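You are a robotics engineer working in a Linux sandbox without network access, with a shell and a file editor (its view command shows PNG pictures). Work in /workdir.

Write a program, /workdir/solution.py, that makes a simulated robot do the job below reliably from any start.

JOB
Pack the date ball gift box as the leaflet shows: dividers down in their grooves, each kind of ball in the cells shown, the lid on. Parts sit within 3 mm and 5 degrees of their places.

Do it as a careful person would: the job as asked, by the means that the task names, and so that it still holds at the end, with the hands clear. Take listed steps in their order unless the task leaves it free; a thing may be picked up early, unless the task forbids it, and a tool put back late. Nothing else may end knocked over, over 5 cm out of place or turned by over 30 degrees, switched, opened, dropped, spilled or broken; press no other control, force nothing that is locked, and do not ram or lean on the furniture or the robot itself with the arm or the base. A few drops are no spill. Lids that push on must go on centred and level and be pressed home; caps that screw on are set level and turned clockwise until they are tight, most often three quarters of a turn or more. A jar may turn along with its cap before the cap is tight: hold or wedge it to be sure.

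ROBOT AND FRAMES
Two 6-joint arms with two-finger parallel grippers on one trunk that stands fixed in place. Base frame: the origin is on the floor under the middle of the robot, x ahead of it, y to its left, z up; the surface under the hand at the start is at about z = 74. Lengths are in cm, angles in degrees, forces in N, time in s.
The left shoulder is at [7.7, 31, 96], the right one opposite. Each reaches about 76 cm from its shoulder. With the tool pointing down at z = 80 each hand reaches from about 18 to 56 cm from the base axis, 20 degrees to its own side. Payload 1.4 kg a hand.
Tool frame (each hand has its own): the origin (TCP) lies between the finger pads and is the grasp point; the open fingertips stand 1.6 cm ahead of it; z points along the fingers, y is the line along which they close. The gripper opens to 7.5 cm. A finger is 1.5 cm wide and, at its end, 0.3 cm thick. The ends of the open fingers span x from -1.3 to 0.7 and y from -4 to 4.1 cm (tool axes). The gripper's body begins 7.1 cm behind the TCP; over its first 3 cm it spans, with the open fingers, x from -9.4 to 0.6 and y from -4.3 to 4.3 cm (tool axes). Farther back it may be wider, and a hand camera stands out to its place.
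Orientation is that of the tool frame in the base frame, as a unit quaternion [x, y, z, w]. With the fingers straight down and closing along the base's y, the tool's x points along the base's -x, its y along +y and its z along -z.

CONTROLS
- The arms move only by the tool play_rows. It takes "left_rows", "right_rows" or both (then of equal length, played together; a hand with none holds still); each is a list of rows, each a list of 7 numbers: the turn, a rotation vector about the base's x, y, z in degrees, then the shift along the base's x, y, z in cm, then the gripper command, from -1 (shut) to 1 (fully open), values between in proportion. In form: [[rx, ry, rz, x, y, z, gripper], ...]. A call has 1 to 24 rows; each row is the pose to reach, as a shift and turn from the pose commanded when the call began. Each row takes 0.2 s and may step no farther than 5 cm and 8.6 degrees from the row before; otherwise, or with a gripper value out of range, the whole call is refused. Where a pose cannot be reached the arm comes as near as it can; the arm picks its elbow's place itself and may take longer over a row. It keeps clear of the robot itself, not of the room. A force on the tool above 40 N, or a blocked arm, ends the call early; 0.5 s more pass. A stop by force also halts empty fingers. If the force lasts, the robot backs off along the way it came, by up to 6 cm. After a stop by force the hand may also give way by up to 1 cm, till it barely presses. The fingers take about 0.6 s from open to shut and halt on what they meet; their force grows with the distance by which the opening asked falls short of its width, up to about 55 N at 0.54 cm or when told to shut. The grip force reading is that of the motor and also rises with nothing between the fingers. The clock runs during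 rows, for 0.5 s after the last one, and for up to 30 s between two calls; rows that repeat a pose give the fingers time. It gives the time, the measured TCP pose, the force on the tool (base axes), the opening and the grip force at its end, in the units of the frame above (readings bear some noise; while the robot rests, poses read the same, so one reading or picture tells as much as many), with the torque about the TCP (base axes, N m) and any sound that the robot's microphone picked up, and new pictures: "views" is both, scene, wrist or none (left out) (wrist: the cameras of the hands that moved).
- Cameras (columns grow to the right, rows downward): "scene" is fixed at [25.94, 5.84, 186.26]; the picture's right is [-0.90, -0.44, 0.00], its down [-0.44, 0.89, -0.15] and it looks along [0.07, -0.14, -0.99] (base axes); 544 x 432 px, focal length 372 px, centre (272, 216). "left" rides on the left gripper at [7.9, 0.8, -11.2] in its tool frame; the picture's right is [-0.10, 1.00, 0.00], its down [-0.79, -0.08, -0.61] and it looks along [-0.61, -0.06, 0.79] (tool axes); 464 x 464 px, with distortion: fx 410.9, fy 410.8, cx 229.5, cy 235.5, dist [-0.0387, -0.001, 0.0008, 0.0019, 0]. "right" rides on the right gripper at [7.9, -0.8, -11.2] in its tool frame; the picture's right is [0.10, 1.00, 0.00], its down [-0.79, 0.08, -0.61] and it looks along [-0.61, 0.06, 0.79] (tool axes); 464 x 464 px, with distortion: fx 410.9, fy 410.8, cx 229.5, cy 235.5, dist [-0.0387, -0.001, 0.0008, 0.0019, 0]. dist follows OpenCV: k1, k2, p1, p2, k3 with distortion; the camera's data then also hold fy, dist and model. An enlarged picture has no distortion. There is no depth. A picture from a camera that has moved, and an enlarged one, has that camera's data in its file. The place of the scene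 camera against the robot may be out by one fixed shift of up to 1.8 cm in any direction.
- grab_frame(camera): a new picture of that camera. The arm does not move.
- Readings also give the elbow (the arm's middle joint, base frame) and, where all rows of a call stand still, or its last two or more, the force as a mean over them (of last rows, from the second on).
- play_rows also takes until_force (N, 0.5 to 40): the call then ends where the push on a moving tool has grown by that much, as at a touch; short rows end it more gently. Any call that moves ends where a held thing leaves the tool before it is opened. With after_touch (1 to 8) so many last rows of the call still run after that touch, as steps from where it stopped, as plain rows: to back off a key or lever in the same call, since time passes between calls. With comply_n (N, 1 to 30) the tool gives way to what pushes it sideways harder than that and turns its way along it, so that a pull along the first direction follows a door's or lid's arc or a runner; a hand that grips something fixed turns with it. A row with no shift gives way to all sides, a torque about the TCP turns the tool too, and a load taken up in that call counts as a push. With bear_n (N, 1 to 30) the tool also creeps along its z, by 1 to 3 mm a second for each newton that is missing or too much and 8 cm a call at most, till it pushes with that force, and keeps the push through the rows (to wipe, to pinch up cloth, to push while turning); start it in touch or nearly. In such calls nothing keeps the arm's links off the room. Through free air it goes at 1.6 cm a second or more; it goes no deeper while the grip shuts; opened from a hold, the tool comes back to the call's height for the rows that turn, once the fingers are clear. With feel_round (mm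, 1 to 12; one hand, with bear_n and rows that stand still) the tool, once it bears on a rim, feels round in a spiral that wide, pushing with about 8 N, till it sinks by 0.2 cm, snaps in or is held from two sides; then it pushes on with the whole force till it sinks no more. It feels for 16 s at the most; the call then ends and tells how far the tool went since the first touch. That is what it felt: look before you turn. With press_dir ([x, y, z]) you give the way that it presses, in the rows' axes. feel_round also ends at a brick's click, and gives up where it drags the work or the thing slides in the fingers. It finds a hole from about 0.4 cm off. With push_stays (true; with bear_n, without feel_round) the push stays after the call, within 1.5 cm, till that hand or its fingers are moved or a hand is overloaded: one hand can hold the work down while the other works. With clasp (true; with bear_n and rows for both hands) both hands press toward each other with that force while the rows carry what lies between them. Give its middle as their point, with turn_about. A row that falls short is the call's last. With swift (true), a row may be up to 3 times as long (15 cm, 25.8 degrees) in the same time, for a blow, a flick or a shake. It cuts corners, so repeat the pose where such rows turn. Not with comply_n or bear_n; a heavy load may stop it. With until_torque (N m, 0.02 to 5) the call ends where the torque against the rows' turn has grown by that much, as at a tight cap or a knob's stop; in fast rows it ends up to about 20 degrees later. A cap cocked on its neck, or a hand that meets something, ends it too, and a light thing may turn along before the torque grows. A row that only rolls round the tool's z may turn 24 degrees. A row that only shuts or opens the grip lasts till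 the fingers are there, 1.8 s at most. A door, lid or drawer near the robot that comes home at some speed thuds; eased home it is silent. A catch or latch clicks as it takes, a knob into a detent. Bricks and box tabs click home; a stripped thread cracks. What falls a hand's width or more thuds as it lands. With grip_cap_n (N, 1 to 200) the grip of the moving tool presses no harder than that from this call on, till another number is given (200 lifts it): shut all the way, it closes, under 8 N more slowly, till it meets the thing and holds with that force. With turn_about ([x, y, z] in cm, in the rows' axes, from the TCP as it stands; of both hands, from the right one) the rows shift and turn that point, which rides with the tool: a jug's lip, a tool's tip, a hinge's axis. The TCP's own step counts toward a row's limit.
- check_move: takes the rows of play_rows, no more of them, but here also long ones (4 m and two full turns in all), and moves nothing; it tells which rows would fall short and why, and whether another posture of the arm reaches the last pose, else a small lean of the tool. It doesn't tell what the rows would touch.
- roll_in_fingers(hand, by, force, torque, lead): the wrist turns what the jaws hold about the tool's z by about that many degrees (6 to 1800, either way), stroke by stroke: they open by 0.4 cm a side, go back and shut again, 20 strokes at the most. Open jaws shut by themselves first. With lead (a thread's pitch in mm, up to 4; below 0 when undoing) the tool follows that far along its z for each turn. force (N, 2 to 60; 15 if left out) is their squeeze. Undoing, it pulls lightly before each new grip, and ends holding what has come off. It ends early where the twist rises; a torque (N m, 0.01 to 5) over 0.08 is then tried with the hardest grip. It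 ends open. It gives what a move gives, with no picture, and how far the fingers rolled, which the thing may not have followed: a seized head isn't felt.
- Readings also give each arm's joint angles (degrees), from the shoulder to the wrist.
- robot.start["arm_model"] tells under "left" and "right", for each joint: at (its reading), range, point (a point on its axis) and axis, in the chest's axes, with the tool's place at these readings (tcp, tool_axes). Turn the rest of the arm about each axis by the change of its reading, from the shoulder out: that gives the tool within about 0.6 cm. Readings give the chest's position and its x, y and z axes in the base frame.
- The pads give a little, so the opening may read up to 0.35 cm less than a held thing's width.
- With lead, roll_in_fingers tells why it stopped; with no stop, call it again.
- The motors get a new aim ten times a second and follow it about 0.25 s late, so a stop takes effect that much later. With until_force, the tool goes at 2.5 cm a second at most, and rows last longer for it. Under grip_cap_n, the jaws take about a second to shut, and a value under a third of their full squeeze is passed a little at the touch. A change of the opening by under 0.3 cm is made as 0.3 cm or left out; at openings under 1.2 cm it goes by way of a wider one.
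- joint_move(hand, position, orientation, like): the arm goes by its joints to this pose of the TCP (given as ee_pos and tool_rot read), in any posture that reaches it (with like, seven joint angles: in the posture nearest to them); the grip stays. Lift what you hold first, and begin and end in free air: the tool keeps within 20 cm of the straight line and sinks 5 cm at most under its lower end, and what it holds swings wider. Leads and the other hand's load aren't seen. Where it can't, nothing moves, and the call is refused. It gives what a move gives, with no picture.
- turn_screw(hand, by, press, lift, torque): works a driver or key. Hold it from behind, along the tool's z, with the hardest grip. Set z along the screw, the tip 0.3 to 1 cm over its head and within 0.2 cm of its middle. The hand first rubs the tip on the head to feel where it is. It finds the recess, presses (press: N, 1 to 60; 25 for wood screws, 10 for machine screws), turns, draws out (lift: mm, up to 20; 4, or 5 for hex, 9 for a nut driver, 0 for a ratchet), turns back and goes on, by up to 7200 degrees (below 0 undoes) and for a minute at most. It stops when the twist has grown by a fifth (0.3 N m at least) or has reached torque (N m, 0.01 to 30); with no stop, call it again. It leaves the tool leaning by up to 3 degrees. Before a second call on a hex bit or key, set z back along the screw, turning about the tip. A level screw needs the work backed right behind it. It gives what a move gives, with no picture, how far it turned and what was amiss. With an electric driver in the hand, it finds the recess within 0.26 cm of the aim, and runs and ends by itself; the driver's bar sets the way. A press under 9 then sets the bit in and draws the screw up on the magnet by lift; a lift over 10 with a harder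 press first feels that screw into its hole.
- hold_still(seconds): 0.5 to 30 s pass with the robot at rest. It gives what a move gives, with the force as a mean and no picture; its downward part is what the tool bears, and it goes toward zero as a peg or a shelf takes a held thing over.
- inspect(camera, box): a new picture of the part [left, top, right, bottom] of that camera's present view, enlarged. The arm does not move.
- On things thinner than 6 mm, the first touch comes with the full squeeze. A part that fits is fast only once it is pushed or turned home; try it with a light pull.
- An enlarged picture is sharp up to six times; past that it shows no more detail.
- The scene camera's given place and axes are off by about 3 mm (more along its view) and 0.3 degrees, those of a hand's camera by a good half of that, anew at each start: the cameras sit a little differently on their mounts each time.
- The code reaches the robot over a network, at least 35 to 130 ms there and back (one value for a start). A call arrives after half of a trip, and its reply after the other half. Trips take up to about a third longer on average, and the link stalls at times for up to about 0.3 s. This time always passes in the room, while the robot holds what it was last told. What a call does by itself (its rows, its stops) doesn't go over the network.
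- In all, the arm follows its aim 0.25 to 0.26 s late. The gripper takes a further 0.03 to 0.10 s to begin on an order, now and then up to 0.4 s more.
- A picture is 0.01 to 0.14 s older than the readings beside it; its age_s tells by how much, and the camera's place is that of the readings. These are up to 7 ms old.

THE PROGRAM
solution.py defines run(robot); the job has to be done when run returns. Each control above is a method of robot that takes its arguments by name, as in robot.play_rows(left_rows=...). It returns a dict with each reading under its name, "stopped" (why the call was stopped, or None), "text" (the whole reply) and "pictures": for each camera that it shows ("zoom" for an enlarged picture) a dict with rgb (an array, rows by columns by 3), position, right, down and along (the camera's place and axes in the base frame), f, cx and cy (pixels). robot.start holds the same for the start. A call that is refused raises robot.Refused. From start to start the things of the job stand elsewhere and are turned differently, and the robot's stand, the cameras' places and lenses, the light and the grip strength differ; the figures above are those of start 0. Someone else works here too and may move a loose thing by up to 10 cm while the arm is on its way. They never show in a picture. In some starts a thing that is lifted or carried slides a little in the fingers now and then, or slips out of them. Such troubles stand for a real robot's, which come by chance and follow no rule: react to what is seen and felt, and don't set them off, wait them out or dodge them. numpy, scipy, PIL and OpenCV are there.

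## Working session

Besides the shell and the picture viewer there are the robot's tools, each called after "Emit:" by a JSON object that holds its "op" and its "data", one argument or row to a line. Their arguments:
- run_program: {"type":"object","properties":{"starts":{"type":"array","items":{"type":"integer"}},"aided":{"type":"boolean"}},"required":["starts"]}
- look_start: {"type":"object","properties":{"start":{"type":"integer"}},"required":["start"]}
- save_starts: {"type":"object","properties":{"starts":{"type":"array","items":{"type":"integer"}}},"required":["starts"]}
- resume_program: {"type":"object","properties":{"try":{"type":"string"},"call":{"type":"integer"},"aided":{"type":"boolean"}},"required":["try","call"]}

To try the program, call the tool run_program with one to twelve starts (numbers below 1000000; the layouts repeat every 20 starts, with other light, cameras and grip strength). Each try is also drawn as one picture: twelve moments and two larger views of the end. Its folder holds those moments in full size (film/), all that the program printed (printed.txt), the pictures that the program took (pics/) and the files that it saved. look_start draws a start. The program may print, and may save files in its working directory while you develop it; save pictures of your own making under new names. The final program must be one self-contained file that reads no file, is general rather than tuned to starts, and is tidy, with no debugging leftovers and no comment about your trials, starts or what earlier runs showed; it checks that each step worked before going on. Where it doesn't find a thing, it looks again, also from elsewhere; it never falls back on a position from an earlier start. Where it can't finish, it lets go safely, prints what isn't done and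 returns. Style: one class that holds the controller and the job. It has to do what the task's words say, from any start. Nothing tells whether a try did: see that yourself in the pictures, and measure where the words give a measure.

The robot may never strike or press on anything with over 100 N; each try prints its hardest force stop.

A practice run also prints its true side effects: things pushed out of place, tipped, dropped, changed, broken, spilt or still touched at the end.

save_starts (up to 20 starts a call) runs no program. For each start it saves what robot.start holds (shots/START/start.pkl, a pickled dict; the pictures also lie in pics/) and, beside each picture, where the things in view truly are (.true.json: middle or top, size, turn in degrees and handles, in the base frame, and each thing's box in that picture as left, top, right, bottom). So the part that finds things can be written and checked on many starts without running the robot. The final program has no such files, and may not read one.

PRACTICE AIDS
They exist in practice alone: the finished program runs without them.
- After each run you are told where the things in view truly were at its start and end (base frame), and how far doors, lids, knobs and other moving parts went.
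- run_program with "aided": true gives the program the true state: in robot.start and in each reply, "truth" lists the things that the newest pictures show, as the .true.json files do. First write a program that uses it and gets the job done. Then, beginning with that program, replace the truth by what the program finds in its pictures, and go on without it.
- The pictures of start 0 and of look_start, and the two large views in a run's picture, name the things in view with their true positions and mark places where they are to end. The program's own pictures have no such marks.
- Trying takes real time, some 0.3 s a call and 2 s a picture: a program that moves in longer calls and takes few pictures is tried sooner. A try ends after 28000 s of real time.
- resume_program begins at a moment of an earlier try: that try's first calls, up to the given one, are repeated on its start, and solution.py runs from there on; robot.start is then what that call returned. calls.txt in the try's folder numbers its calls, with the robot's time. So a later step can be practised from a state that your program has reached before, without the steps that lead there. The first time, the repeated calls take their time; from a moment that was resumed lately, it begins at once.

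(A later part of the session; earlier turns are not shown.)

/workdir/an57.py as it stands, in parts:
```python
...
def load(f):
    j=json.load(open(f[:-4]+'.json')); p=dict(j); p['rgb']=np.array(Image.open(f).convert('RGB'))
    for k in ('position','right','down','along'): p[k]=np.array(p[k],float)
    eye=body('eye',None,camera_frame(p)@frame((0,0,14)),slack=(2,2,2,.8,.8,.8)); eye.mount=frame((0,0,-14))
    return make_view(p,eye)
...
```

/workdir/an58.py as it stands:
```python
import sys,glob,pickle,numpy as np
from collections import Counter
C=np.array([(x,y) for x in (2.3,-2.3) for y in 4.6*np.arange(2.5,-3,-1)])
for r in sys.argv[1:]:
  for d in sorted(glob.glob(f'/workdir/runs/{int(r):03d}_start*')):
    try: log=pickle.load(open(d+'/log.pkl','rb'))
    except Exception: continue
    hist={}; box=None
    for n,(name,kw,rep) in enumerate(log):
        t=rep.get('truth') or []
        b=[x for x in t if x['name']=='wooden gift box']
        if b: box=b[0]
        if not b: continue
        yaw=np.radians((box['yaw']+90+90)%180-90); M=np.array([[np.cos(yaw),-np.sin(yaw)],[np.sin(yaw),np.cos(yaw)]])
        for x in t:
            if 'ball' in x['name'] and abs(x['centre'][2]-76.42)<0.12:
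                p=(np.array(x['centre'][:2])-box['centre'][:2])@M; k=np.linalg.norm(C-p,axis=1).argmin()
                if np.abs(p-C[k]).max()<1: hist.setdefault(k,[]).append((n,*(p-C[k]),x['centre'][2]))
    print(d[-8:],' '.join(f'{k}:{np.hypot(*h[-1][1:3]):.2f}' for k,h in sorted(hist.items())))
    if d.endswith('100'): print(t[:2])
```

```bash
cd /workdir; python3 summ.py 56 | sed 's/[0-9]*:D[0-9]([^)]*)//g' | cut -c1-700; cat > an59.py <<'EOF'
import sys,glob,re,numpy as np
np.set_printoptions(precision=3,suppress=True,linewidth=150)
rows=[]
for r in sys.argv[1:]:
  for d in sorted(glob.glob(f'/workdir/runs/{int(r):03d}_start*')):
    n={'left':0,'right':0}
    for l in open(d+'/dev.txt'):
        if l.startswith('review '):
            w=l.split(); v=[np.array(x.split(),float) for x in re.findall(r'\[([^\]]*)\]',l)]; n[w[1]]+=1
            rows.append((w[1],int(w[2]),int(w[3]),v[0][0],v[1],v[2],v[3][:2] if len(v)>3 else None,d[-3:]))
            if np.hypot(*v[1])>0.25 or v[0][0]<0.25: print(d[-3:],l.strip())
    print(d[-3:],n)
for a in ('left','right'):
    R=[r for r in rows if r[0]==a]; T=[r for r in R if r[6] is not None]
    e=np.array([r[4]-r[5] for r in R]); print(a,len(R),'vs before',e.mean(0),e.std(0))
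    e=np.array([r[4]-r[6] for r in T]); print(a,len(T),'vs truth',e.mean(0),e.std(0))
    e=np.array([r[5]-r[6] for r in T]); print(a,'before vs truth',e.mean(0),e.std(0))
    for k in range(4): print(k,np.percentile([r[3] for r in R if r[2]==k],[0,5,50]))
EOF
python3 an59.py 56; python3 an58.py 56
```

```text
056_start604       270:B0l21(51 0.20/0.22 0.04/0.10) 321:B1l21(30 0.16/0.20) 351:B2l35(25 0.14/0.14) 376:B3l35(42 0.32 0.06) 418:B4l35(34 0.09/0.16) 452:R28(14) 466:B5r35(33 0.19/0.11) 499:B7l14(46 0.31/0.27 0.02/0.05) 545:B6l7(80 0.81 0.42 0.18) 625:B8l21(70 0.34/0.37 0.08/0.11) 695:B10l35(25 0.06/0.11) 720:B9l28(33 0.17/0.26) 753:R35(15) 768:B11r35(33 0.04/0.14) 801:review(69 0.09 0.29/0.34 0.09/0.20) 870:LID(89 p4 2N !2)
056_start606       260:B0l7(22 0.06/0.13) 282:B2l14(30 0.13/0.09) 312:B3l21(43 0.21/0.18 0.12/0.09) 355:B4l21(21 0.12/0.13) 376:B1l21(48 0.31/0.36 0.03/0.11) 424:B5l21(28 0.19) 452:B6l0(59 0.23/0.25 0.23/0.25 0.17/0.25) 511:B8l7(52 0.24/0.23 0.12/0.17) 563:B7l0(22 0.11/0.13) 585:B10l14(32 0.05) 617:B11l21(39 0.11) 656:B9l28(23 0.16/0.17) 679:review(73 0.12 0.12/0.19 0.02/0.13) 752:LID(52 8N)
056_start608       237:B0l0(22 0.09/0.18) 259:B1l0(36 0.16) 295:B2l7(21 0.11) 316:B3l14(21 0.12) 337:B5l35(43 0.21/0.21 0.07/0.10) 380:B4l21(37 0.11/0.14) 417:B7l0(49 0.22/0.23 0.07/0.09) 466:B6l-14(41 0.86/0.94 0.06/0.10) 507:B9l7(23 0.09/0.06) 530:B8l0(30 0.13/0.16) 560:B10l14(44 0.21/0.19 0.06/0.08) 604:B11l21(70 !1 0.23/0.18 0.15/0.12) 674:review(9) 683:LID(46 2N)
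056_start610       246:B0l7(37 0.15/0.19) 283:B1l14(22 0.06/0.09) 305:B3r28(28 0.07) 333:B2l21(40 0.22/0.19 0.11/0.09) 373:B4l35(30 0.13/0.17) 403:B5r35(28 0.16) 431:B7l7(56 0.40/0.49 0.04/0.08) 487:B6l0(27 0.12/0.15) 514:B8l14(66 0.26/0.30 0.21/0.23 0.15/0.17) 580:B11l35(59 0.24/0.21 0.16/0.21) 639:R-7(17) 656:B10l35(46 0.68 0.01) 702:R-7(20) 722:B9l28(27 0.16/0.14) 749:review(9) 758:LID(41 p2 2N)
056_start612       245:B0l7(22 0.14/0.14) 267:B1l14(22 0.04/0.10) 289:B2r21(27 0.16) 316:B3l28(46 0.26/0.22 0.01/0.10) 362:B4l35(45 0.72/0.86 0.11/0.00) 407:B5r35(30 0.06/0.14) 437:B6l0(30 0.00/0.10) 467:B8l14(34 0.03/0.10) 501:B7l0(23 0.03) 524:B9l28(27 0.17/0.10) 551:B11l35(47 0.29/0.42 0.07/0.14) 598:B10l21(28 0.17/0.20) 626:review(9) 635:LID(54 p3 8N)
056_start614       257:B0l0(36 0.75/0.80 0.12/0.13) 293:B1l14(29 0.15/0.14) 322:B2l14(29 0.19/0.17) 351:B4l28(29 0.07/0.06) 380:B3l21(35 0.19) 415:B5l35(31 0.12/0.20) 446:B6l0(50 0.22/0.22 0.06/0.01) 496:B7l0(27 0.06/0.14) 523:B10l21(28 0.07/0.20) 551:B11l28(30 0.14/0.13) 581:B9l21(26 0.04/0.12) 607:B8l21(21 0.05/0.11) 628:review(44 0.11/0.14 0.04) 672:LID(50 2N)
056_start615       259:B0l14(22 0.06/0.10) 281:B2r21(32 0.19) 313:B1l21(33 0.16) 346:B3r28(26 0.06) 372:B4l35(30 0.04/0.10) 402:B5l35(21 0.11/0.14) 423:B6l0(74 0.44/0.42 0.12/0.10) 497:B7l14(66 0.34/0.35 0.24/0.25 0.08/0.14) 563:B8l21(30 0.10/0.08) 593:B9l28(24 0.13/0.15) 617:B10l35(78 0.21/0.16 0.10/0.18) 695:B11l35(47 0.21/0.31 0.06/0.04) 742:review(48 0.06) 790:LID(45 p2 2N)
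056_start616       267:B2r28(28 0.12/0.17) 295:B3r35(45 0.27/0.22 0.08/0.12) 340:B0l35(23 0.15/0.09) 363:B1l35(31 0.16/0.19) 394:R14(20) 414:B5r28(49 0.68/0.66 0.03/0.10) 463:R0(18) 481:B4r28(31 0.06/0.16) 512:B6l28(45 0.20/0.16 0.09/0.12) 557:B7l35(32 0.16/0.14) 589:B9l35(12 miss) 601:B9l35(61 0.29/0.25 0.10/0.15) 662:B8l28(19 !1 miss) 681:B8l21(31 0.18/0.18) 712:R0(18) 730:B10r28(26 0.16/0.18) 756:R0(17) 773:B11r28(29 0.18/0.24) 802:review(34 0.18/0.19) 836:LID(63 p2 2N !2)
056_start617       276:B2r28(50 0.37 0.16) 326:B1l28(34 !1 0.06) 360:B0l21(23 0.13/0.19) 383:B3l35(36 0.09/0.10) 419:B4l35(26 0.15/0.29) 445:R7(14) 459:B5r28(30 0.12/0.11) 489:B6l14(46 0.79/0.93 0.07/0.11) 535:B7l21(23 0.10/0.10) 558:B8l28(25 0.14/0.18) 583:B10l35(41 0.38/0.35 0.05/0.12) 624:B11l35(41 0.11) 665:B9l21(48 0.35/0.37 0.12/0.06) 713:review(53 0.16 0.05/0.19) 766:LID(36 2N)
056_start618       249:B3r14(27 0.16) 276:B2r14(67 0.38 0.31 0.06) 343:B0l21(26 0.17/0.22) 369:B1l28(23 0.16/0.14) 392:B4r35(57 0.35/0.36 0.12/0.14) 449:B5r35(35 0.11) 484:B6l7(26 0.09/0.14) 510:B7l21(52 0.22/0.22 0.17/0.10) 562:B8l21(62 0.76/0.85 0.03/0.07) 624:B9l35(34 0.10/0.16) 658:B10l35(49 0.19/0.29) 707:B11r35(57 !2 0.33/0.26 0.07/0.06) 764:review(40 0.11/0.18) 804:LID(61 p2 2N !1)
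056_start619       220:B3l0(29 0.16) 249:B0l0(53 0.77/0.76 0.08/0.02) 302:B1l0(27 0.16) 329:B4l0(26 0.12/0.17) 355:B2l-7(23 0.07/0.11) 378:B5l14(33 0.12/0.08) 411:B7l0(26 0.16/0.19) 437:B6l-14(49 0.84 0.08) 486:B10l-7(53 0.35/0.32 0.06/0.05) 539:B11l7(34 0.15/0.12) 573:B8l0(54 0.79/0.83 0.06/0.04) 627:B9l0(25 0.17/0.12) 652:review(9) 661:LID(37 2N)
056_start621       253:B0l0(29 0.14/0.15) 282:B1l7(30 0.17/0.19) 312:B2l7(28 0.15/0.20) 340:B4l28(52 0.71/0.87 0.16/0.17) 392:B3l21(46 0.25/0.28 0.07/0.08) 438:B5l35(23 0.05/0.12) 461:B7l-7(54 0.71/0.72 0.12/0.09) 515:B6l0(29 0.14) 544:B8l0(41 0.20/0.28) 585:B9l14(30 0.16/0.25) 615:B11l21(32 0.10) 647:R-7(14) 661:B10l21(27 0.11/0.22) 688:review(45 0.12/0.09 0.13/0.15) 733:LID(105 p2 32N)
604 review left 1 1 [0.51] [ 0.24 -0.14] [ 0.16 -0.01]
604 review right 1 1 [0.41] [0.28 0.  ] [ 0.24 -0.14]
604 review right 5 1 [0.44] [ 0.28 -0.08] [ 0.19 -0.02] true [ 0.1  -0.04  0.  ]
604 {'left': 6, 'right': 12}
606 review left 5 1 [0.48] [ 0.28 -0.18] [ 0.17 -0.08]
606 review right 0 0 [0.65] [0.24 0.24] [0.1  0.14] true [-0.1   0.09  0.  ]
606 review right 2 2 [0.68] [ 0.28 -0.06] [ 0.18 -0.04] true [ 0.08 -0.04  0.  ]
606 review right 6 2 [0.63] [0.1  0.24] [-0.1   0.14] true [-0.23  0.1   0.  ]
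606 {'left': 12, 'right': 12}
608 {'left': 12, 'right': 11}
610 {'left': 9, 'right': 12}
612 review left 0 0 [0.67] [0.14 0.22] [0.01 0.14] true [0.1 0.1 0. ]
612 review right 0 0 [0.7] [0.14 0.24] [0.14 0.22] true [0.1 0.1 0. ]
612 {'left': 12, 'right': 12}
614 review left 1 1 [0.43] [0.28 0.1 ] [0.11 0.1 ]
614 review left 5 1 [0.45] [ 0.2  -0.18] [0.12 0.  ] true [0.2  0.01 0.  ]
614 review right 0 0 [0.68] [0.14 0.24] [0.14 0.14] true [0.01 0.13 0.  ]
614 review right 1 1 [0.52] [0.28 0.14] [0.11 0.02]
614 review right 5 1 [0.47] [ 0.24 -0.14] [ 0.2  -0.18] true [0.2  0.01 0.  ]
614 {'left': 12, 'right': 12}
615 review left 2 2 [0.78] [0.24 0.14] [0.11 0.15]
615 review right 2 2 [0.76] [0.24 0.18] [0.24 0.14]
615 {'left': 9, 'right': 12}
616 review left 2 2 [0.71] [ 0.24 -0.14] [ 0.11 -0.05]
616 review right 0 0 [0.7] [0.14 0.28] [-0.08  0.13] true [-0.01  0.19  0.  ]
616 review right 1 1 [0.52] [0.08 0.24] [0.   0.18] true [-0.05  0.18  0.  ]
616 {'left': 6, 'right': 12}
617 review left 2 2 [0.46] [-0.42 -0.52] [0.16 0.02]
617 review left 4 0 [0.67] [ 0.28 -0.1 ] [ 0.14 -0.05] true [ 0.29 -0.01  0.  ]
617 {'left': 12, 'right': 12}
618 review left 3 3 [0.58] [ 0.24 -0.14] [ 0.12 -0.11]
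618 review left 1 1 [0.45] [ 0.28 -0.1 ] [ 0.12 -0.1 ] true [ 0.22 -0.14  0.  ]
618 review left 10 2 [0.64] [-0.1  -0.24] [-0.12 -0.15] true [-0.13 -0.26  0.  ]
618 review right 1 1 [0.41] [0.24 0.08] [ 0.11 -0.02] true [ 0.12 -0.14  0.  ]
618 review right 7 3 [0.54] [0.14 0.24] [0.04 0.14] true [0.02 0.14 0.  ]
618 review right 10 2 [0.67] [ 0.1  -0.24] [-0.1  -0.24] true [-0.13 -0.26  0.  ]
618 {'left': 10, 'right': 12}
619 {'left': 11, 'right': 12}
621 review left 1 1 [0.42] [0.1  0.28] [-0.06  0.16] true [-0.05  0.18  0.  ]
621 review right 0 0 [0.65] [0.28 0.1 ] [0.24 0.04] true [ 0.1  -0.11  0.  ]
621 {'left': 12, 'right': 12}
left 123 vs before [ 0.079 -0.019] [0.082 0.084]
left 89 vs truth [ 0.078 -0.021] [0.075 0.073]
left before vs truth [-0.004 -0.01 ] [0.066 0.051]
0 [0.6   0.635 0.72 ]
1 [0.38 0.42 0.48]
2 [0.46  0.602 0.68 ]
3 [0.39  0.516 0.61 ]
right 143 vs before [0.034 0.03 ] [0.071 0.062]
right 107 vs truth [0.103 0.01 ] [0.085 0.084]
right before vs truth [ 0.064 -0.018] [0.081 0.069]
0 [0.65 0.65 0.71]
1 [0.38  0.407 0.49 ]
2 [0.59 0.61 0.69]
3 [0.43  0.448 0.545]
start604 0:0.12 1:0.20 2:0.12 4:0.06 5:0.27 7:0.06 8:0.12 9:0.11 10:0.14 11:0.23
start606 0:0.19 1:0.02 2:0.14 3:0.09 4:0.12 6:0.17 7:0.13 8:0.09 9:0.16
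start608 0:0.19 1:0.13 4:0.14 5:0.10 6:0.11 7:0.09 8:0.17 9:0.06 10:0.08 11:0.12
start610 0:0.09 1:0.12 2:0.05 4:0.16 5:0.19 6:0.11 7:0.08 8:0.17 9:0.14 11:0.21
start612 0:0.14 1:0.14 2:0.28 3:0.00 4:0.14 5:0.14 6:0.10 8:0.10 9:0.14 10:0.20 11:0.14
start614 0:0.13 1:0.05 2:0.17 3:0.29 4:0.06 5:0.20 6:0.01 7:0.14 8:0.11 9:0.03 10:0.16 11:0.13
start615 0:0.14 1:0.18 2:0.21 4:0.14 5:0.20 6:0.14 7:0.22 8:0.14 9:0.10 10:0.10 11:0.20
start616 0:0.19 1:0.19 2:0.12 3:0.12 4:0.16 5:0.12 6:0.10 7:0.19 8:0.22 9:0.12 10:0.18 11:0.29
start617 0:0.10 1:0.13 3:0.11 4:0.10 5:0.11 6:0.02 7:0.10 8:0.17 9:0.06 10:0.18
start618 0:0.11 1:0.18 4:0.19 6:0.04 7:0.14 8:0.07 9:0.17 10:0.29 11:0.06
start619 0:0.09 2:0.06 4:0.16 5:0.10 7:0.18 8:0.04 9:0.12 10:0.05 11:0.12
start621 0:0.15 1:0.10 2:0.11 3:0.08 4:0.18 5:0.12 7:0.18 8:0.29 9:0.25 10:0.22
```

```bash
cd /workdir && for s in 604 616 618; do echo "== $s"; sed -n '/== close_lid/,$p' runs/056_start$s/dev.txt | grep -n '!!' | cut -c1-330; done; echo; sed -n '/== close_lid/,$p' runs/056_start621/dev.txt | grep -v '^align' | cut -c1-200 | tail -75; cat runs/056_*/dev.txt | grep '^rests' | python3 -c "
import sys,re,numpy as np
v=np.array([re.findall(r'\[([^\]]*)\]',l)[0].split() for l in sys.stdin],float); print(len(v),v.mean(0),np.percentile(v[:,2],[5,25,50,75,95]))"
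```

```text
== 604
11: !! 881 play_rows stopped in row 7 (right hand): the held thing left the tool; the commanded pose is now the measured one ['stopped in row 7 (right hand): the held thing left the tool; the commanded pose is now the measured one']
12: !! in the way: left 882
== 616
12: !! 849 play_rows stopped in row 7 (right hand): the held thing left the tool; the commanded pose is now the measured one ['stopped in row 7 (right hand): the held thing left the tool; the commanded pose is now the measured one']
22: !! 859 play_rows stopped in row 5 (right hand): the held thing left the tool; the commanded pose is now the measured one ['stopped in row 5 (right hand): the held thing left the tool; the commanded pose is now the measured one']
== 618
11: !! 813 play_rows stopped in row 4 (right hand): the held thing left the tool; the commanded pose is now the measured one ['stopped in row 4 (right hand): the held thing left the tool; the commanded pose is now the measured one']

 fit396 c741 0.0s lid:49/0.67 r=0.67[ 0.09  0.08 -0.22  0.11 -0.26  0.02]
 fit397 c744 0.0s lid:54/0.73 r=0.73[-0.14  0.03 -0.   -0.04  0.03  0.01]
 fit398 c747 0.0s lid:45/0.62 r=0.62[ 0.2   0.1   0.15 -0.05  0.06  0.04]
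 fit399 c752 0.1s box:61/0.85 sho:1/0.25 l=0.82[-2.35 -0.08 -1.23  0.15  1.22  0.07]
 fit400 c752 0.1s box:168/0.90 sho:1/0.20 l=0.87[-0.15  0.12 -0.09  0.07  0.04 -0.04]
 fit401 c752 0.1s box:16/0.16 sho:0/0.00 l=0.15[-2.1   0.49  0.31 -0.18  0.47  0.29]
 fit402 c752 0.1s box:45/0.19 sho:0/0.00 l=0.18[-0.66  0.29 -0.21  0.17  0.16 -0.23]
 fit403 c752 0.1s box:27/0.38 sho:0/0.00 l=0.33[ 0.42 -0.07  1.52  0.07  0.44 -0.02]
 fit404 c752 0.1s box:116/0.52 sho:0/0.00 l=0.50[-0.92  1.19 -0.04  0.3   0.88  0.14]
 fit405 c752 0.1s box:168/0.93 sho:1/1.00 l=0.91[-0.02  0.02 -0.01  0.02  0.   -0.02]
 fit406 c755 0.3s box:228/0.88 lid:137/0.79 r=0.71[ 0.01 -0.25  0.14  0.04 -0.01  0.05] l=0.82[-0.1  -0.13 -0.04 -0.05  0.07 -0.02]
 fit407 c764 0.2s box:186/0.76 lid:130/0.74 r=0.71[ 0.11 -0.23 -0.01 -0.05 -0.   -0.05] l=0.69[-0.02 -0.16  0.   -0.03 -0.01 -0.01]
 fit408 c767 0.2s box:111/0.75 lid:108/0.78 r=0.62[0.14 0.18 0.02 0.05 0.   0.02] l=0.74[ 0.17  0.38 -0.    0.11 -0.04  0.1 ]
enter [-0.09 -0.1  -0.14 -0.1  -0.1  -0.44 -0.1  -0.1  -0.54 -0.11 -0.1  -0.83] True
 fit409 c770 0.2s box:109/0.77 lid:106/0.76 r=0.59[ 0.    0.03  0.01 -0.01  0.    0.02] l=0.74[ 0.03  0.02  0.03 -0.   -0.01  0.02]
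enter [-0.09 -0.1  -0.28 -0.12 -0.1  -0.57 -0.1  -0.1  -0.68 -0.13 -0.1  -0.98] True
press [-0.09 -0.1   1.92 -0.12 -0.1   1.63 -0.1  -0.1   1.52 -0.13 -0.1   1.22]
bear 2 [ 3.5  3.  -1.5] [ 0.38  0.46  0.21  0.04  0.09 -0.31]
bear 2 [0.5 0.1 0.6] [ 0.51  0.14  0.05 -0.07  0.08 -0.12]
bear 2 [-2.6 -1.   2.9] [ 0.38  0.18 -0.01 -0.01  0.08  0.08]
 fit410 c775 0.2s box:47/0.59 lid:113/0.82 r=0.51[-0.03 -0.68 -0.1   0.   -0.07  0.04] l=0.71[-0.28 -1.06 -0.23 -0.35  0.03 -0.18]
press [-0.1  -0.1  -0.01 -0.09 -0.1  -0.02 -0.1  -0.1   0.14 -0.09 -0.1   0.14]
bear 2 [-0.9 -0.7  5.3] [ 0.33  0.19  0.18 -0.05  0.11  0.39]
 fit411 c778 0.2s box:42/0.53 lid:90/0.76 r=0.49[ 0.01 -0.16 -0.11  0.02 -0.04  0.01] l=0.63[ 0.11 -0.41  0.17 -0.08  0.01 -0.14]
press [-0.09 -0.1  -0.08 -0.11 -0.1  -0.06 -0.1  -0.09  0.14 -0.11 -0.09  0.16]
bear 5 [ 0.7  0.5 10. ] [ 0.31  0.19  0.07 -0.02  0.04  0.36]
 fit412 c781 0.2s box:41/0.51 lid:88/0.80 r=0.49[ 0.14 -0.2   0.12 -0.03  0.05  0.01] l=0.65[ 0.08 -0.09  0.01 -0.01 -0.04 -0.02]
press [-0.07 -0.11 -0.14 -0.11 -0.11 -0.06 -0.07 -0.09  0.11 -0.12 -0.09  0.19]
bear 8 [ 1.   0.5 13.1] [ 0.24  0.13  0.25 -0.09  0.11  0.38]
 fit413 c784 0.2s box:45/0.58 lid:104/0.80 r=0.53[-0.02 -0.13 -0.12  0.08 -0.04  0.03] l=0.69[-0.03 -0.06 -0.   -0.05  0.02  0.01]
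press [-0.06 -0.11 -0.12 -0.11 -0.11 -0.09 -0.06 -0.09  0.15 -0.11 -0.09  0.19]
bear 11 [-0.3 -1.6 13.9] [ 0.29  0.13  0.08 -0.09  0.06  0.37]
 fit414 c787 0.2s box:45/0.58 lid:87/0.74 r=0.54[ 0.11 -0.1   0.11 -0.01  0.05  0.03] l=0.63[ 0.03  0.02 -0.02  0.01 -0.02 -0.01]
press [-0.06 -0.11 -0.15 -0.11 -0.11 -0.08 -0.06 -0.09  0.11 -0.11 -0.09  0.19]
bear 14 [-2.1 -1.4 17.6] [ 0.19  0.21  0.18 -0.13  0.02  0.37]
 fit415 c790 0.2s box:40/0.53 lid:92/0.75 r=0.52[ 0.07 -0.23 -0.18  0.04  0.01  0.07] l=0.62[ 0.05 -0.22  0.02 -0.07 -0.01 -0.03]
press [-0.06 -0.11 -0.16 -0.09 -0.11 -0.09 -0.07 -0.1   0.14 -0.1  -0.1   0.21]
bear 17 [-1.5 -1.6 20.7] [ 0.17  0.26  0.08 -0.15  0.01  0.41]
 fit416 c793 0.2s box:43/0.57 lid:91/0.76 r=0.56[-0.05 -0.13  0.07  0.01  0.01  0.02] l=0.63[-0.16 -0.03 -0.06  0.    0.03 -0.04]
press [-0.05 -0.11 -0.15 -0.09 -0.11 -0.12 -0.06 -0.1   0.15 -0.09 -0.1   0.18]
bear 20 [-1.1 -0.2 24.3] [ 0.01  0.51  0.04 -0.21 -0.08  0.29]
 fit417 c796 0.2s box:38/0.52 lid:87/0.74 r=0.48[ 0.3  -0.21  0.06  0.05  0.1   0.11] l=0.62[ 0.19 -0.11  0.06 -0.04 -0.07 -0.01]
press [-0.02 -0.1  -0.2  -0.12 -0.1  -0.08 -0.03 -0.07  0.12 -0.12 -0.07  0.25]
bear 23 [-1.3 -1.3 26.2] [-0.27  0.78  0.27 -0.41 -0.17  0.2 ]
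 fit418 c799 0.2s box:44/0.59 lid:89/0.77 r=0.59[ 0.32 -0.4  -0.12  0.14  0.07  0.21] l=0.63[-0.01  0.02 -0.02 -0.02 -0.02  0.  ]
press [-0.03 -0.11 -0.2  -0.11 -0.11 -0.08 -0.03 -0.08  0.12 -0.12 -0.08  0.25]
bear 26 [ 0.  -0.2 30.9] [-0.52  1.03  0.12 -0.47 -0.27  0.16]
 fit419 c802 0.2s box:40/0.53 lid:87/0.76 r=0.55[ 0.32 -0.32  0.02  0.08  0.05  0.22] l=0.63[ 0.01 -0.16 -0.04 -0.05 -0.02 -0.03]
press [-0.03 -0.11 -0.23 -0.1  -0.11 -0.08 -0.03 -0.09  0.12 -0.11 -0.09  0.26]
bear 26 [-1.1 -1.1 30.3] [-0.53  1.05  0.04 -0.43 -0.3   0.37]
 fit420 c805 0.2s box:40/0.55 lid:89/0.82 r=0.51[-0.02 -0.21  0.04 -0.03  0.03  0.01] l=0.68[-0.02 -0.21 -0.03 -0.04 -0.01 -0.05]
press [-0.02 -0.12 -0.25 -0.08 -0.12 -0.11 -0.02 -0.1   0.14 -0.09 -0.1   0.27]
bear 29 [-2.1 -0.6 34.2] [-0.55  1.09  0.07 -0.47 -0.31  0.36]
 fit421 c808 0.2s box:41/0.55 lid:88/0.79 r=0.55[ 0.13 -0.08  0.03  0.02  0.    0.03] l=0.65[ 0.09  0.03  0.05 -0.01 -0.03  0.02]
press [ 0.   -0.12 -0.27 -0.1  -0.12 -0.09 -0.   -0.08  0.11 -0.11 -0.08  0.29]
bear 32 [-2.8 -2.5 35.7] [-0.59  1.13  0.17 -0.52 -0.27  0.36]
 fit422 c811 0.2s box:41/0.55 lid:89/0.79 r=0.52[ 0.19 -0.13 -0.04  0.05 -0.03  0.03] l=0.66[ 0.15 -0.14  0.05 -0.07 -0.03  0.01]
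press [ 0.03 -0.11 -0.32 -0.12 -0.11 -0.06  0.02 -0.06  0.08 -0.13 -0.06  0.34]
bear 0 [-0.9 -1.1  3.8] [ 1.2  -1.06 -0.1   0.46  0.4   0.87]
 fit423 c816 0.2s box:39/0.37 lid:116/0.81 l=0.62[0.02 0.04 0.06 0.13 0.04 0.06] r=0.46[-1.    0.94  0.39 -0.62 -0.18 -0.97]
seat [ 0.03 -0.08 -0.27 -0.16 -0.08  0.01  0.02 -0.01  0.12 -0.17 -0.02  0.4 ]
 fit424 c818 0.0s lid:41/0.66 r=0.66[ 0.11 -0.11 -0.18  0.09 -0.06  0.04]
 fit425 c820 0.0s lid:26/0.79 r=0.79[ 0.05 -0.33  0.29  0.19  0.06  0.  ]
 fit426 c823 0.1s lid:27/0.77 r=0.77[-0.14 -0.08 -0.01 -0.01 -0.   -0.01]
 fit427 c826 0.1s lid:26/0.81 r=0.81[-0.15  0.11 -0.01 -0.1   0.05  0.01]
press [ 0.03 -0.08 -0.29 -0.16 -0.08  0.01  0.02 -0.01  0.07 -0.17 -0.02  0.37]
bear 2 [-3.3 -2.7  3.6] [-0.28 -0.2   0.02 -0.16 -0.02  0.37]
 fit428 c830 0.2s box:67/0.55 lid:103/0.81 r=0.57[-0.36  0.66 -0.35  0.04 -0.05  0.05] l=0.63[-0.39  0.76 -0.17  0.24  0.1   0.02]
press [ 0.02 -0.12 -0.07  0.02 -0.12 -0.04  0.02 -0.12  0.11  0.02 -0.12  0.13]
bear 5 [-1.5 -0.4  8.5] [-0.31  0.22  0.08 -0.17 -0.01  0.28]
 fit429 c833 0.2s box:57/0.54 lid:94/0.80 r=0.53[-0.03  0.25  0.04  0.03  0.01  0.01] l=0.66[-0.13  0.07 -0.14  0.03  0.04 -0.04]
press [-0.02 -0.1  -0.15  0.04 -0.1  -0.19 -0.03 -0.12  0.11  0.03 -0.12  0.07]
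bear 0 [-2.4 -1.2  0.5] [ 0.18 -0.03  0.    0.04  0.03  0.14]
 fit430 c838 0.2s box:58/0.50 lid:128/0.76 l=0.66[0.05 0.83 0.14 0.21 0.   0.23] r=0.49[-0.03  1.05 -0.08 -0.07  0.   -0.14]
seat [-0.03 -0.07 -0.02 -0.   -0.07 -0.07 -0.03 -0.08  0.09 -0.   -0.08  0.04]
212 [-0.06325472  0.05981132  0.07872642] [0.04 0.06 0.07 0.1  0.15]
```

```bash
cd /workdir && for s in 604 616 618; do echo "== $s"; sed -n '/== close_lid/,$p' runs/056_start$s/dev.txt | grep -v '^align' | head -34 | cut -c1-170; done; python3 - <<'EOF'
import pickle,numpy as np
np.set_printoptions(precision=1,suppress=True,linewidth=150)
for s,ns in ((604,range(876,884)),(616,range(844,861)),(618,range(809,815)),(606,range(758,766))):
    log=pickle.load(open(f'/workdir/runs/056_start{s}/log.pkl','rb')); print(s)
    for n in ns:
        name,kw,r=log[n-1]
        if name=='play_rows':
            k=[k for k in kw if k.endswith('_rows')][0]; h=k[:-5]
            print(' ',n,h,len(kw[k]),np.array(kw[k][-1]),kw.get('grip_cap_n'),'t',r['t'],'pos',r[h+'_ee_pos'],'w',r[h+'_grip_width'],'f',r[h+'_finger_force'],(r['stopped'] or '')[:20],[l for l in r['text'].split('\n') if 'sound' in l or 'thud' in l])
EOF
```

```text
== 604
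== close_lid
 fit450 c874 0.0s lid:174/0.86 r=0.86[-0.41  0.05  0.07  0.03 -0.01 -0.02]
 fit451 c874 0.0s lid:175/0.86 r=0.86[ 0.04  0.02 -0.    0.   -0.01  0.01]
 fit452 c874 0.0s lid:174/0.86 r=0.86[-0.32  0.04  0.4   0.05  1.61 -0.03]
 fit453 c874 0.0s lid:171/0.85 r=0.85[-0.04  0.03 -0.03  0.01  0.02  0.02]
 fit454 c874 0.0s lid:170/0.85 r=0.85[-0.49  0.06 -0.25  0.01 -1.63 -0.  ]
 fit455 c874 0.0s lid:172/0.86 r=0.86[ 0.13  0.01  0.03  0.01 -0.04 -0.01]
 fit456 c874 0.0s lid:174/0.86 r=0.86[ 0.    0.02 -0.01  0.   -0.    0.01]
 fit457 c876 0.0s lid:53/0.55 r=0.55[ 0.8   0.18  0.04 -0.3   0.27 -0.22]
 fit458 c878 0.0s lid:46/0.53 r=0.53[ 0.01  0.24  0.1  -0.02  0.03  0.09]
 !! 881 play_rows stopped in row 7 (right hand): the held thing left the tool; the commanded pose is now the measured one ['stopped in row 7 (right hand): the held thing 
 !! in the way: left 882
 fit459 c886 0.0s lid:84/0.46 r=0.46[-0.48 -0.06 -0.95  0.05  0.02 -0.08]
 fit460 c886 0.0s lid:58/0.33 r=0.33[-0.29 -0.06 -0.05 -0.01  0.01  0.  ]
 fit461 c886 0.0s lid:89/0.56 r=0.56[-0.04  0.12 -0.35 -0.26  0.03 -0.12]
 fit462 c886 0.0s lid:118/0.75 r=0.75[ 0.03  0.05  0.05 -0.04 -0.01  0.  ]
 fit463 c886 0.0s lid:34/0.21 r=0.21[ 0.25  0.02  0.46 -0.11 -0.06  0.14]
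 fit464 c886 0.0s lid:25/0.15 r=0.15[-0.03  0.07 -0.32 -0.03  0.03  0.02]
 fit465 c886 0.0s lid:117/0.74 r=0.74[-0.    0.01 -0.   -0.   -0.    0.  ]
 fit466 c888 0.0s lid:67/0.68 r=0.68[ 0.15  0.35  0.12 -0.19  0.14 -0.02]
 fit467 c890 0.0s lid:53/0.65 r=0.65[-0.01 -0.01 -0.14  0.    0.01 -0.  ]
 fit468 c895 0.1s box:65/0.87 sho:4/0.80 l=0.87[-0.88 -0.44 -0.23 -0.2   0.17  0.06]
 fit469 c895 0.1s box:164/0.85 sho:2/0.40 l=0.83[-0.05  0.03 -0.04  0.04  0.01 -0.02]
 fit470 c895 0.1s box:48/0.62 sho:0/0.00 l=0.60[-0.18 -0.46  0.46 -0.26  1.3   0.14]
 fit471 c895 0.1s box:167/0.83 sho:2/0.40 l=0.83[-0.73  0.07 -0.31  0.03  0.48 -0.09]
 fit472 c895 0.1s box:16/0.20 sho:0/0.00 l=0.21[-0.13 -0.24  0.53 -0.15  0.71  0.15]
 fit473 c895 0.1s box:45/0.20 sho:0/0.00 l=0.21[-0.57 -0.28 -0.5  -0.05  0.25 -0.07]
 fit474 c895 0.1s box:162/0.84 sho:1/0.50 l=0.84[-0.    0.01 -0.    0.    0.   -0.  ]
 fit475 c898 0.3s box:211/0.78 lid:137/0.69 r=0.62[ 0.72  1.4  -0.49 -0.17 -0.42 -0.06] l=0.76[ 0.01 -0.05  0.05  0.02  0.07 -0.  ]
 fit476 c907 0.2s box:175/0.73 lid:147/0.70 r=0.61[ 0.03  0.1   0.15 -0.13  0.12 -0.02] l=0.73[-0.02  0.03 -0.07 -0.02 -0.01  0.01]
 fit477 c913 0.2s box:195/0.80 lid:129/0.68 r=0.66[ 0.08 -0.14 -0.05  0.03 -0.02  0.01] l=0.77[-0.   -0.11  0.01 -0.04 -0.01 -0.04]
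 fit478 c919 0.2s box:177/0.74 lid:154/0.73 r=0.66[-0.03  0.12 -0.01  0.01  0.02  0.01] l=0.74[ 0.03  0.13 -0.02  0.02 -0.    0.04]
 fit479 c924 0.2s box:107/0.70 lid:141/0.70 r=0.60[ 0.14 -0.05 -0.03  0.08 -0.13  0.04] l=0.69[ 0.16  0.09  0.08  0.   -0.05  0.05]
enter [ 0.24  0.11  0.11  0.2   0.11  0.07  0.23  0.13 -0.13  0.2   0.13 -0.18] True
== 616
== close_lid
 fit403 c840 0.0s lid:182/0.84 r=0.84[ 0.04 -0.03 -0.26 -0.01 -0.22 -0.02]
 fit404 c840 0.0s lid:181/0.83 r=0.83[ 0.02  0.04  0.01  0.01 -0.01  0.02]
 fit405 c840 0.0s lid:182/0.83 r=0.83[ 0.12 -0.04  0.11 -0.01  1.38 -0.03]
 fit406 c840 0.0s lid:181/0.83 r=0.83[-0.06  0.04 -0.03  0.01  0.02  0.02]
 fit407 c840 0.0s lid:195/0.84 r=0.84[-0.    0.03 -0.59 -0.   -1.85  0.01]
 fit408 c840 0.1s lid:181/0.83 r=0.83[ 0.07 -0.02  0.01  0.   -0.02 -0.01]
 fit409 c840 0.0s lid:182/0.84 r=0.84[ 0.    0.01  0.    0.   -0.    0.  ]
 fit410 c842 0.0s lid:62/0.66 r=0.66[ 0.17  0.26  0.37 -0.19  0.27 -0.27]
 fit411 c844 0.0s lid:52/0.62 r=0.62[-0.09 -0.12  0.04 -0.    0.    0.04]
 fit412 c846 0.0s lid:48/0.58 r=0.58[ 0.1   0.06 -0.06  0.01 -0.06 -0.11]
 !! 849 play_rows stopped in row 7 (right hand): the held thing left the tool; the commanded pose is now the measured one ['stopped in row 7 (right hand): the held thing 
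 fit413 c853 0.0s lid:132/0.86 r=0.86[-0.1  -0.42  0.22 -0.03 -0.16 -0.09]
 fit414 c853 0.0s lid:131/0.85 r=0.85[ 0.01  0.    0.02 -0.   -0.    0.  ]
 fit415 c853 0.0s lid:154/0.86 r=0.86[ 0.63 -2.12  0.24  0.4   0.08 -0.19]
 fit416 c853 0.1s lid:151/0.85 r=0.85[ 0.01 -0.   -0.    0.    0.    0.  ]
 fit417 c853 0.0s lid:125/0.84 r=0.84[ 0.62  1.22 -4.51 -0.47  0.24 -0.02]
 fit418 c853 0.0s lid:126/0.85 r=0.85[-0.    0.01 -0.06 -0.01  0.01  0.01]
 fit419 c853 0.0s lid:129/0.85 r=0.85[ 0.  0.  0.  0. -0.  0.]
 fit420 c855 0.0s lid:56/0.65 r=0.65[ 0.02  0.24  0.06 -0.14  0.   -0.03]
 fit421 c857 0.0s lid:50/0.60 r=0.60[ 0.08 -0.05  0.01  0.02  0.05 -0.02]
 !! 859 play_rows stopped in row 5 (right hand): the held thing left the tool; the commanded pose is now the measured one ['stopped in row 5 (right hand): the held thing 
 fit422 c862 0.0s lid:162/0.81 r=0.81[-0.15 -0.06 -0.4  -0.2  -0.01 -0.03]
 fit423 c862 0.1s lid:162/0.80 r=0.80[ 0.    0.01  0.   -0.   -0.    0.  ]
 fit424 c862 0.0s lid:83/0.47 r=0.47[-0.17 -0.71 -0.42  0.34 -0.02 -0.38]
 fit425 c862 0.1s lid:78/0.44 r=0.44[-0.02  0.01 -0.02 -0.01  0.    0.01]
 fit426 c862 0.0s lid:142/0.78 r=0.78[ 1.21  0.71 -0.32 -0.43  0.51  0.04]
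 fit427 c862 0.1s lid:147/0.78 r=0.78[-0.    0.01 -0.04 -0.    0.    0.  ]
 fit428 c862 0.0s lid:156/0.81 r=0.81[ 0.   -0.    0.01  0.   -0.   -0.  ]
 fit429 c864 0.0s lid:61/0.68 r=0.68[ 0.09  0.25 -0.06 -0.15  0.14 -0.04]
 fit430 c866 0.0s lid:51/0.59 r=0.59[ 0.06 -0.03  0.04  0.01  0.04 -0.02]
 fit431 c869 0.0s lid:46/0.56 r=0.56[ 0.05 -0.01  0.    0.03 -0.02 -0.01]
 fit432 c873 0.1s box:58/0.87 sho:1/0.50 l=0.82[-0.14 -0.12 -0.24 -0.24  0.26  0.04]
 fit433 c873 0.1s box:147/0.82 sho:1/0.50 l=0.80[-0.02  0.32  0.01  0.09 -0.    0.04]
== 618
== close_lid
 fit398 c807 0.1s lid:200/0.85 r=0.85[ 0.05  0.1   0.05 -0.05 -0.1  -0.02]
 fit399 c807 0.1s lid:200/0.85 r=0.85[-0.01 -0.01 -0.01 -0.01  0.01  0.02]
 fit400 c807 0.1s lid:99/0.47 r=0.47[ 0.03  0.31  0.    0.11 -0.08  0.1 ]
 fit401 c807 0.0s lid:101/0.48 r=0.48[ 0.07  0.09  0.03  0.   -0.06  0.07]
 fit402 c807 0.0s lid:201/0.86 r=0.86[ 0.14  0.1   0.33 -0.04  1.52 -0.02]
 fit403 c807 0.1s lid:200/0.85 r=0.85[-0.1  -0.02 -0.04 -0.01  0.04  0.02]
 fit404 c807 0.0s lid:201/0.86 r=0.86[-0.01  0.02 -0.01  0.    0.01  0.  ]
 fit405 c809 0.1s lid:80/0.77 r=0.77[ 0.15 -0.25  0.12  0.01 -0.45 -0.07]
 fit406 c811 0.0s lid:58/0.62 r=0.62[-0.02 -0.37 -0.29  0.08 -0.2  -0.01]
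 !! 813 play_rows stopped in row 4 (right hand): the held thing left the tool; the commanded pose is now the measured one ['stopped in row 4 (right hand): the held thing 
 fit407 c817 0.1s lid:79/0.46 r=0.46[-0.41 -0.86  1.62  0.02 -0.27 -0.47]
 fit408 c817 0.1s lid:76/0.44 r=0.44[ 0.1  -0.22  0.2   0.08 -0.01 -0.09]
 fit409 c817 0.1s lid:51/0.26 r=0.26[ 0.19 -1.1  -1.03  0.08  0.17 -0.43]
 fit410 c817 0.1s lid:59/0.31 r=0.31[ 0.65 -0.29  0.24  0.1   0.19 -0.1 ]
 fit411 c817 0.0s lid:53/0.33 r=0.33[-0.25 -1.21  1.22  0.13 -0.18 -0.54]
 fit412 c817 0.0s lid:51/0.33 r=0.33[ 0.15 -0.19  0.42  0.06 -0.06 -0.08]
 fit413 c817 0.0s lid:175/0.83 r=0.83[ 0.06  0.63  0.12 -0.24  0.02  0.15]
 fit414 c817 0.1s lid:176/0.83 r=0.83[ 0.   -0.01 -0.01 -0.    0.    0.  ]
 fit415 c817 0.0s lid:172/0.82 r=0.82[-0.83 -1.61  3.06  0.38 -0.25 -0.  ]
 fit416 c817 0.1s lid:173/0.82 r=0.82[ 0.   -0.02  0.02  0.   -0.    0.  ]
 fit417 c817 0.0s lid:174/0.82 r=0.82[ 2.06  0.64  0.51 -0.23  0.66  0.16]
 fit418 c817 0.1s lid:173/0.82 r=0.82[ 0.01 -0.02 -0.02  0.    0.    0.  ]
 fit419 c817 0.0s lid:176/0.83 r=0.83[ 0.  0. -0. -0.  0.  0.]
 fit420 c819 0.0s lid:84/0.75 r=0.75[-0.48 -0.29  0.32  0.14 -0.42  0.05]
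 fit421 c821 0.0s lid:59/0.61 r=0.61[-0.14 -0.09 -0.3   0.06 -0.18  0.01]
 fit422 c824 0.1s lid:54/0.57 r=0.57[ 0.1   0.01  0.18 -0.02  0.12 -0.01]
 fit423 c828 0.1s box:67/0.86 sho:1/1.00 l=0.85[-0.94 -0.06  0.02 -0.11  0.28  0.06]
 fit424 c828 0.2s box:195/0.89 sho:1/1.00 l=0.88[-0.06  0.07 -0.01  0.04 -0.   -0.02]
 fit425 c828 0.1s box:43/0.54 sho:0/0.00 l=0.53[-0.91  0.16  0.41 -0.12  1.8   0.03]
 fit426 c828 0.2s box:198/0.86 sho:2/0.50 l=0.85[-0.09 -0.17 -0.04 -0.04  0.1   0.01]
 fit427 c828 0.1s box:31/0.34 sho:0/0.00 l=0.31[-0.75 -0.47 -1.4   0.06  0.74  0.03]
 fit428 c828 0.1s box:67/0.27 sho:0/0.00 l=0.26[-0.06  0.11 -0.18  0.07  0.03  0.01]
 fit429 c828 0.1s box:197/0.87 sho:2/0.50 l=0.86[-0.01 -0.    0.    0.    0.   -0.01]
604
  877 right 7 [-1.2 -0.6 -0.4  0.4 -0.6 -3.3  0.2] None t 1457.3 pos [59.15, -5.0, 81.54] w 4.42 f 0.1  []
  879 right 8 [ 1.  -0.7 -0.   0.2  0.4  1.3 -1. ] 200 t 1459.6 pos [59.2, -4.9, 81.55] w 2.26 f 59.1  []
  880 right 7 [ 0.5 -1.   0.1  0.1  0.2  5.8 -1. ] None t 1461.6 pos [58.89, -5.1, 85.29] w 2.26 f 58.7  []
  881 right 14 [  0.    2.6   0.3 -19.3  -5.7   3.6  -1. ] None t 1464.0 pos [44.18, -9.15, 90.18] w 0.0 f 44.9 stopped in row 7 (ri []
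  882 left 24 [-17.9 -34.4 -39.4   2.4 -50.   -7.1  -0.1] None t 1469.5 pos [28.78, 3.29, 93.17] w 3.35 f 0.1  []
  883 left 24 [18.2 34.1 39.4 -2.5 50.   7.3 -0.1] None t 1474.9 pos [26.87, 52.73, 100.47] w 3.35 f 0.1  []
616
  845 right 9 [-0.1 -2.3  0.3  0.6  0.2  1.2  0.2] None t 1491.6 pos [60.73, -14.33, 81.66] w 4.37 f 0.0  []
  847 right 8 [-0.2  0.4  0.  -0.2  0.  -0.  -1. ] 200 t 1494.0 pos [60.78, -14.28, 81.7] w 2.3 f 59.1  []
  848 right 7 [ 0.2 -1.1  0.   0.2  0.   5.8 -1. ] None t 1496.0 pos [60.44, -14.26, 85.39] w 2.3 f 59.0  []
  849 right 13 [  0.3   1.4  -4.2 -16.1   0.2   3.8  -1. ] None t 1498.3 pos [47.25, -14.15, 90.37] w 0.0 f 45.0 stopped in row 7 (ri []
  850 left 24 [-17.9 -33.  -43.7   6.3 -52.6  -6.7  -0.1] None t 1503.8 pos [33.79, -0.24, 93.73] w 3.45 f 0.1  []
  851 left 1 [ 0.   0.   0.   0.   0.   0.  -0.1] None t 1504.6 pos [33.79, -0.24, 93.74] w 3.45 f 0.1  []
  852 right 12 [ -2.8  19.2 -23.7  -0.4  -0.2   8.1  -1. ] None t 1507.6 pos [46.99, -14.18, 99.17] w 0.0 f 45.5  []
  854 right 11 [  4.6  -8.4  24.6   4.3   0.  -13.6   0.2] None t 1511.2 pos [51.4, -14.17, 85.81] w 4.37 f 0.0  []
  856 right 7 [-1.  -0.4 -0.3  0.3 -0.3 -3.2  0.2] None t 1513.4 pos [51.69, -14.38, 82.56] w 4.37 f 0.2  []
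  858 right 8 [ 1.  -1.  -0.3  0.2  0.4  1.  -1. ] 200 t 1515.8 pos [51.66, -14.19, 82.63] w 2.3 f 59.6  []
  859 right 7 [ 0.4 -1.3  0.2  0.1  0.2  5.7 -1. ] None t 1517.6 pos [51.68, -14.18, 87.14] w 0.0 f 40.4 stopped in row 5 (ri []
  860 right 10 [ 1.9 -9.5 -1.2 -6.9  0.3  4.  -1. ] None t 1520.2 pos [44.73, -13.73, 90.9] w 0.0 f 40.3  []
618
  810 right 7 [-0.3  1.3  0.2 -0.9  1.2 -3.7  0.2] None t 1304.5 pos [49.68, -13.61, 81.48] w 4.37 f 0.1  []
  812 right 8 [-0.3 -0.9 -0.   0.2 -0.4  0.8 -1. ] 200 t 1306.9 pos [49.67, -13.7, 81.49] w 2.3 f 58.9  []
  813 right 7 [ 0.2 -0.6 -0.1  0.2 -0.1  5.2 -1. ] None t 1308.7 pos [49.57, -13.74, 85.41] w 0.0 f 43.7 stopped in row 4 (ri []
  814 right 12 [ -0.7   0.9   0.3 -14.7  -1.5   5.3  -1. ] None t 1311.7 pos [34.75, -15.3, 90.65] w 0.0 f 44.5  []
606
  759 left 7 [-0.1 -0.1 -0.4  0.3  0.4 -3.6  0.2] None t 1177.8 pos [55.82, 3.3, 80.8] w 4.44 f 0.0  []
  761 left 8 [-0.2 -1.   0.3  0.3 -0.3  1.3 -1. ] 200 t 1180.1 pos [55.83, 3.27, 80.85] w 2.25 f 58.0  []
  762 left 7 [-0.7 -0.8 -0.   0.2 -0.1  5.8 -1. ] None t 1182.1 pos [55.5, 3.45, 84.76] w 2.25 f 58.1  []
  763 left 13 [  0.6   1.7  -3.  -16.8   2.1   4.4  -1. ] None t 1185.3 pos [39.16, 5.53, 90.33] w 2.25 f 58.1  []
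  764 right 22 [ 12.2 -33.7  36.2   2.2  43.4  -7.3  -0.1] None t 1190.4 pos [26.82, -8.51, 93.06] w 3.39 f 0.0  []
```

```bash
cd /workdir && cat > an60.py <<'EOF'
import sys,glob,pickle,re,numpy as np
from scipy.spatial.transform import Rotation as Rot
np.set_printoptions(precision=2,suppress=True,linewidth=150)
for r in sys.argv[1:]:
  for d in sorted(glob.glob(f'/workdir/runs/{int(r):03d}_start*')):
    try: log=pickle.load(open(d+'/log.pkl','rb'))
    except Exception: continue
    for n,(name,kw,rep) in enumerate(log):
        if name=='play_rows' and kw.get('grip_cap_n')==200:
            h=[k for k in kw if k.endswith('_rows')][0][:-5]; w=rep[h+'_grip_width']
            if w>1.5:
                z=Rot.from_quat(rep[h+'_tool_rot']).as_matrix()[:,2]; out=[]
                for name2,kw2,rep2 in log[n+1:]:
                    if name2=='play_rows' and h+'_rows' in kw2:
                        if kw2[h+'_rows'][0][6]>-1: break
                        out.append(rep2[h+'_grip_width'])
                        if out[-1]<1: break
                print(d.split('/')[-1],n+1,h,'tilt %.0f'%np.degrees(np.arccos(-z[2])),np.array(rep[h+'_ee_pos']),'w',w,'F',rep[h+'_finger_force'],'then',out[:3],out[-1:],'LOST' if out and out[-1]<1 else '')
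EOF
python3 an60.py 50 56; ls runs | sed 's/_start.*//' | uniq -c | awk '$1>=6' | tr '\n' ';'
```

```text
050_start100 666 right tilt 29 [ 59.27 -17.48  81.49] w 2.3 F 54.8 then [2.3, 2.3, 2.3] [2.3] 
050_start101 628 right tilt 15 [49.15 -4.13 81.68] w 2.26 F 51.0 then [2.26, 2.26, 2.26] [2.26] 
050_start102 663 left tilt 33 [54.75  2.49 80.89] w 2.3 F 52.9 then [2.3, 2.3, 2.3] [2.3] 
050_start103 833 right tilt 36 [59.84 -9.2  81.33] w 2.3 F 51.9 then [2.3, 2.3, 2.3] [2.3] 
050_start104 720 right tilt 36 [59.23 -4.89 81.64] w 2.24 F 59.0 then [2.24, 2.24, 2.24] [2.24] 
050_start105 591 right tilt 26 [53.98 -6.44 80.67] w 2.3 F 59.0 then [2.3, 2.3, 2.3] [2.3] 
050_start106 658 left tilt 34 [56.09  3.27 80.93] w 2.25 F 58.4 then [2.25, 2.25, 2.25] [2.25] 
050_start107 683 right tilt 32 [55.    0.71 81.99] w 2.28 F 58.7 then [2.28, 2.28, 2.28] [2.28] 
050_start108 615 right tilt 16 [49.81 -6.36 81.55] w 2.3 F 54.6 then [2.3, 2.3, 2.3] [2.3] 
050_start109 615 right tilt 16 [ 51.03 -10.37  81.54] w 2.26 F 51.0 then [2.26, 2.26, 2.26] [2.26] 
050_start110 698 right tilt 13 [48.97 -8.73 81.02] w 2.28 F 52.8 then [2.28, 2.28, 2.28] [2.28] 
050_start111 742 right tilt 15 [48.43 -3.08 81.17] w 2.24 F 60.2 then [2.24, 2.24, 2.24] [2.24] 
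056_start604 879 right tilt 36 [59.2  -4.9  81.55] w 2.26 F 59.1 then [2.26, 0.0] [0.0] LOST
056_start604 891 right tilt 23 [49.5  -8.35 82.53] w 2.26 F 59.1 then [2.26, 2.26, 2.26] [2.26] 
056_start606 761 left tilt 33 [55.83  3.27 80.85] w 2.25 F 58.0 then [2.25, 2.25, 2.25] [2.25] 
056_start608 693 right tilt 16 [49.84 -6.29 81.73] w 2.29 F 55.4 then [2.29, 2.29, 2.29] [2.29] 
056_start610 769 right tilt 13 [48.81 -8.78 81.15] w 2.29 F 52.8 then [2.29, 2.29, 2.29] [2.29] 
056_start612 643 right tilt 9 [ 49.85 -12.14  81.42] w 2.29 F 59.8 then [2.29, 2.29, 2.29] [2.29] 
056_start614 680 left tilt 34 [55.15  2.56 80.73] w 2.25 F 53.2 then [2.25, 2.25, 2.25] [2.25] 
056_start615 799 right tilt 26 [50.45 -9.64 82.02] w 2.3 F 57.9 then [2.3, 2.3, 2.3] [2.3] 
056_start616 847 right tilt 32 [ 60.78 -14.28  81.7 ] w 2.3 F 59.1 then [2.3, 0.0] [0.0] LOST
056_start616 858 right tilt 21 [ 51.66 -14.19  82.63] w 2.3 F 59.6 then [0.0] [0.0] LOST
056_start616 870 right tilt 18 [ 52.76 -14.49  82.66] w 2.3 F 58.5 then [2.3, 2.3, 2.3] [2.3] 
056_start617 774 right tilt 21 [ 55.34 -11.81  81.36] w 2.29 F 51.1 then [2.29, 2.29, 2.29] [2.29] 
056_start618 812 right tilt 11 [ 49.67 -13.7   81.49] w 2.3 F 58.9 then [0.0] [0.0] LOST
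056_start618 825 right tilt 11 [ 49.04 -14.02  81.28] w 2.3 F 59.0 then [2.3, 2.3, 2.3] [2.3] 
056_start619 670 left tilt 19 [48.78  5.76 82.01] w 2.23 F 58.6 then [2.23, 2.23, 2.23] [2.23] 
056_start621 748 right tilt 14 [48.8  -4.16 81.05] w 2.28 F 51.3 then [2.28, 2.28, 2.28] [2.28] 
056_start621 827 right tilt 14 [31.54 -3.93 81.37] w 2.28 F 50.4 then [2.28, 2.28, 2.28] [2.28] 
     10 021;      8 038;      8 039;     12 041;     12 050;     12 051;     12 055;     12 056;
```

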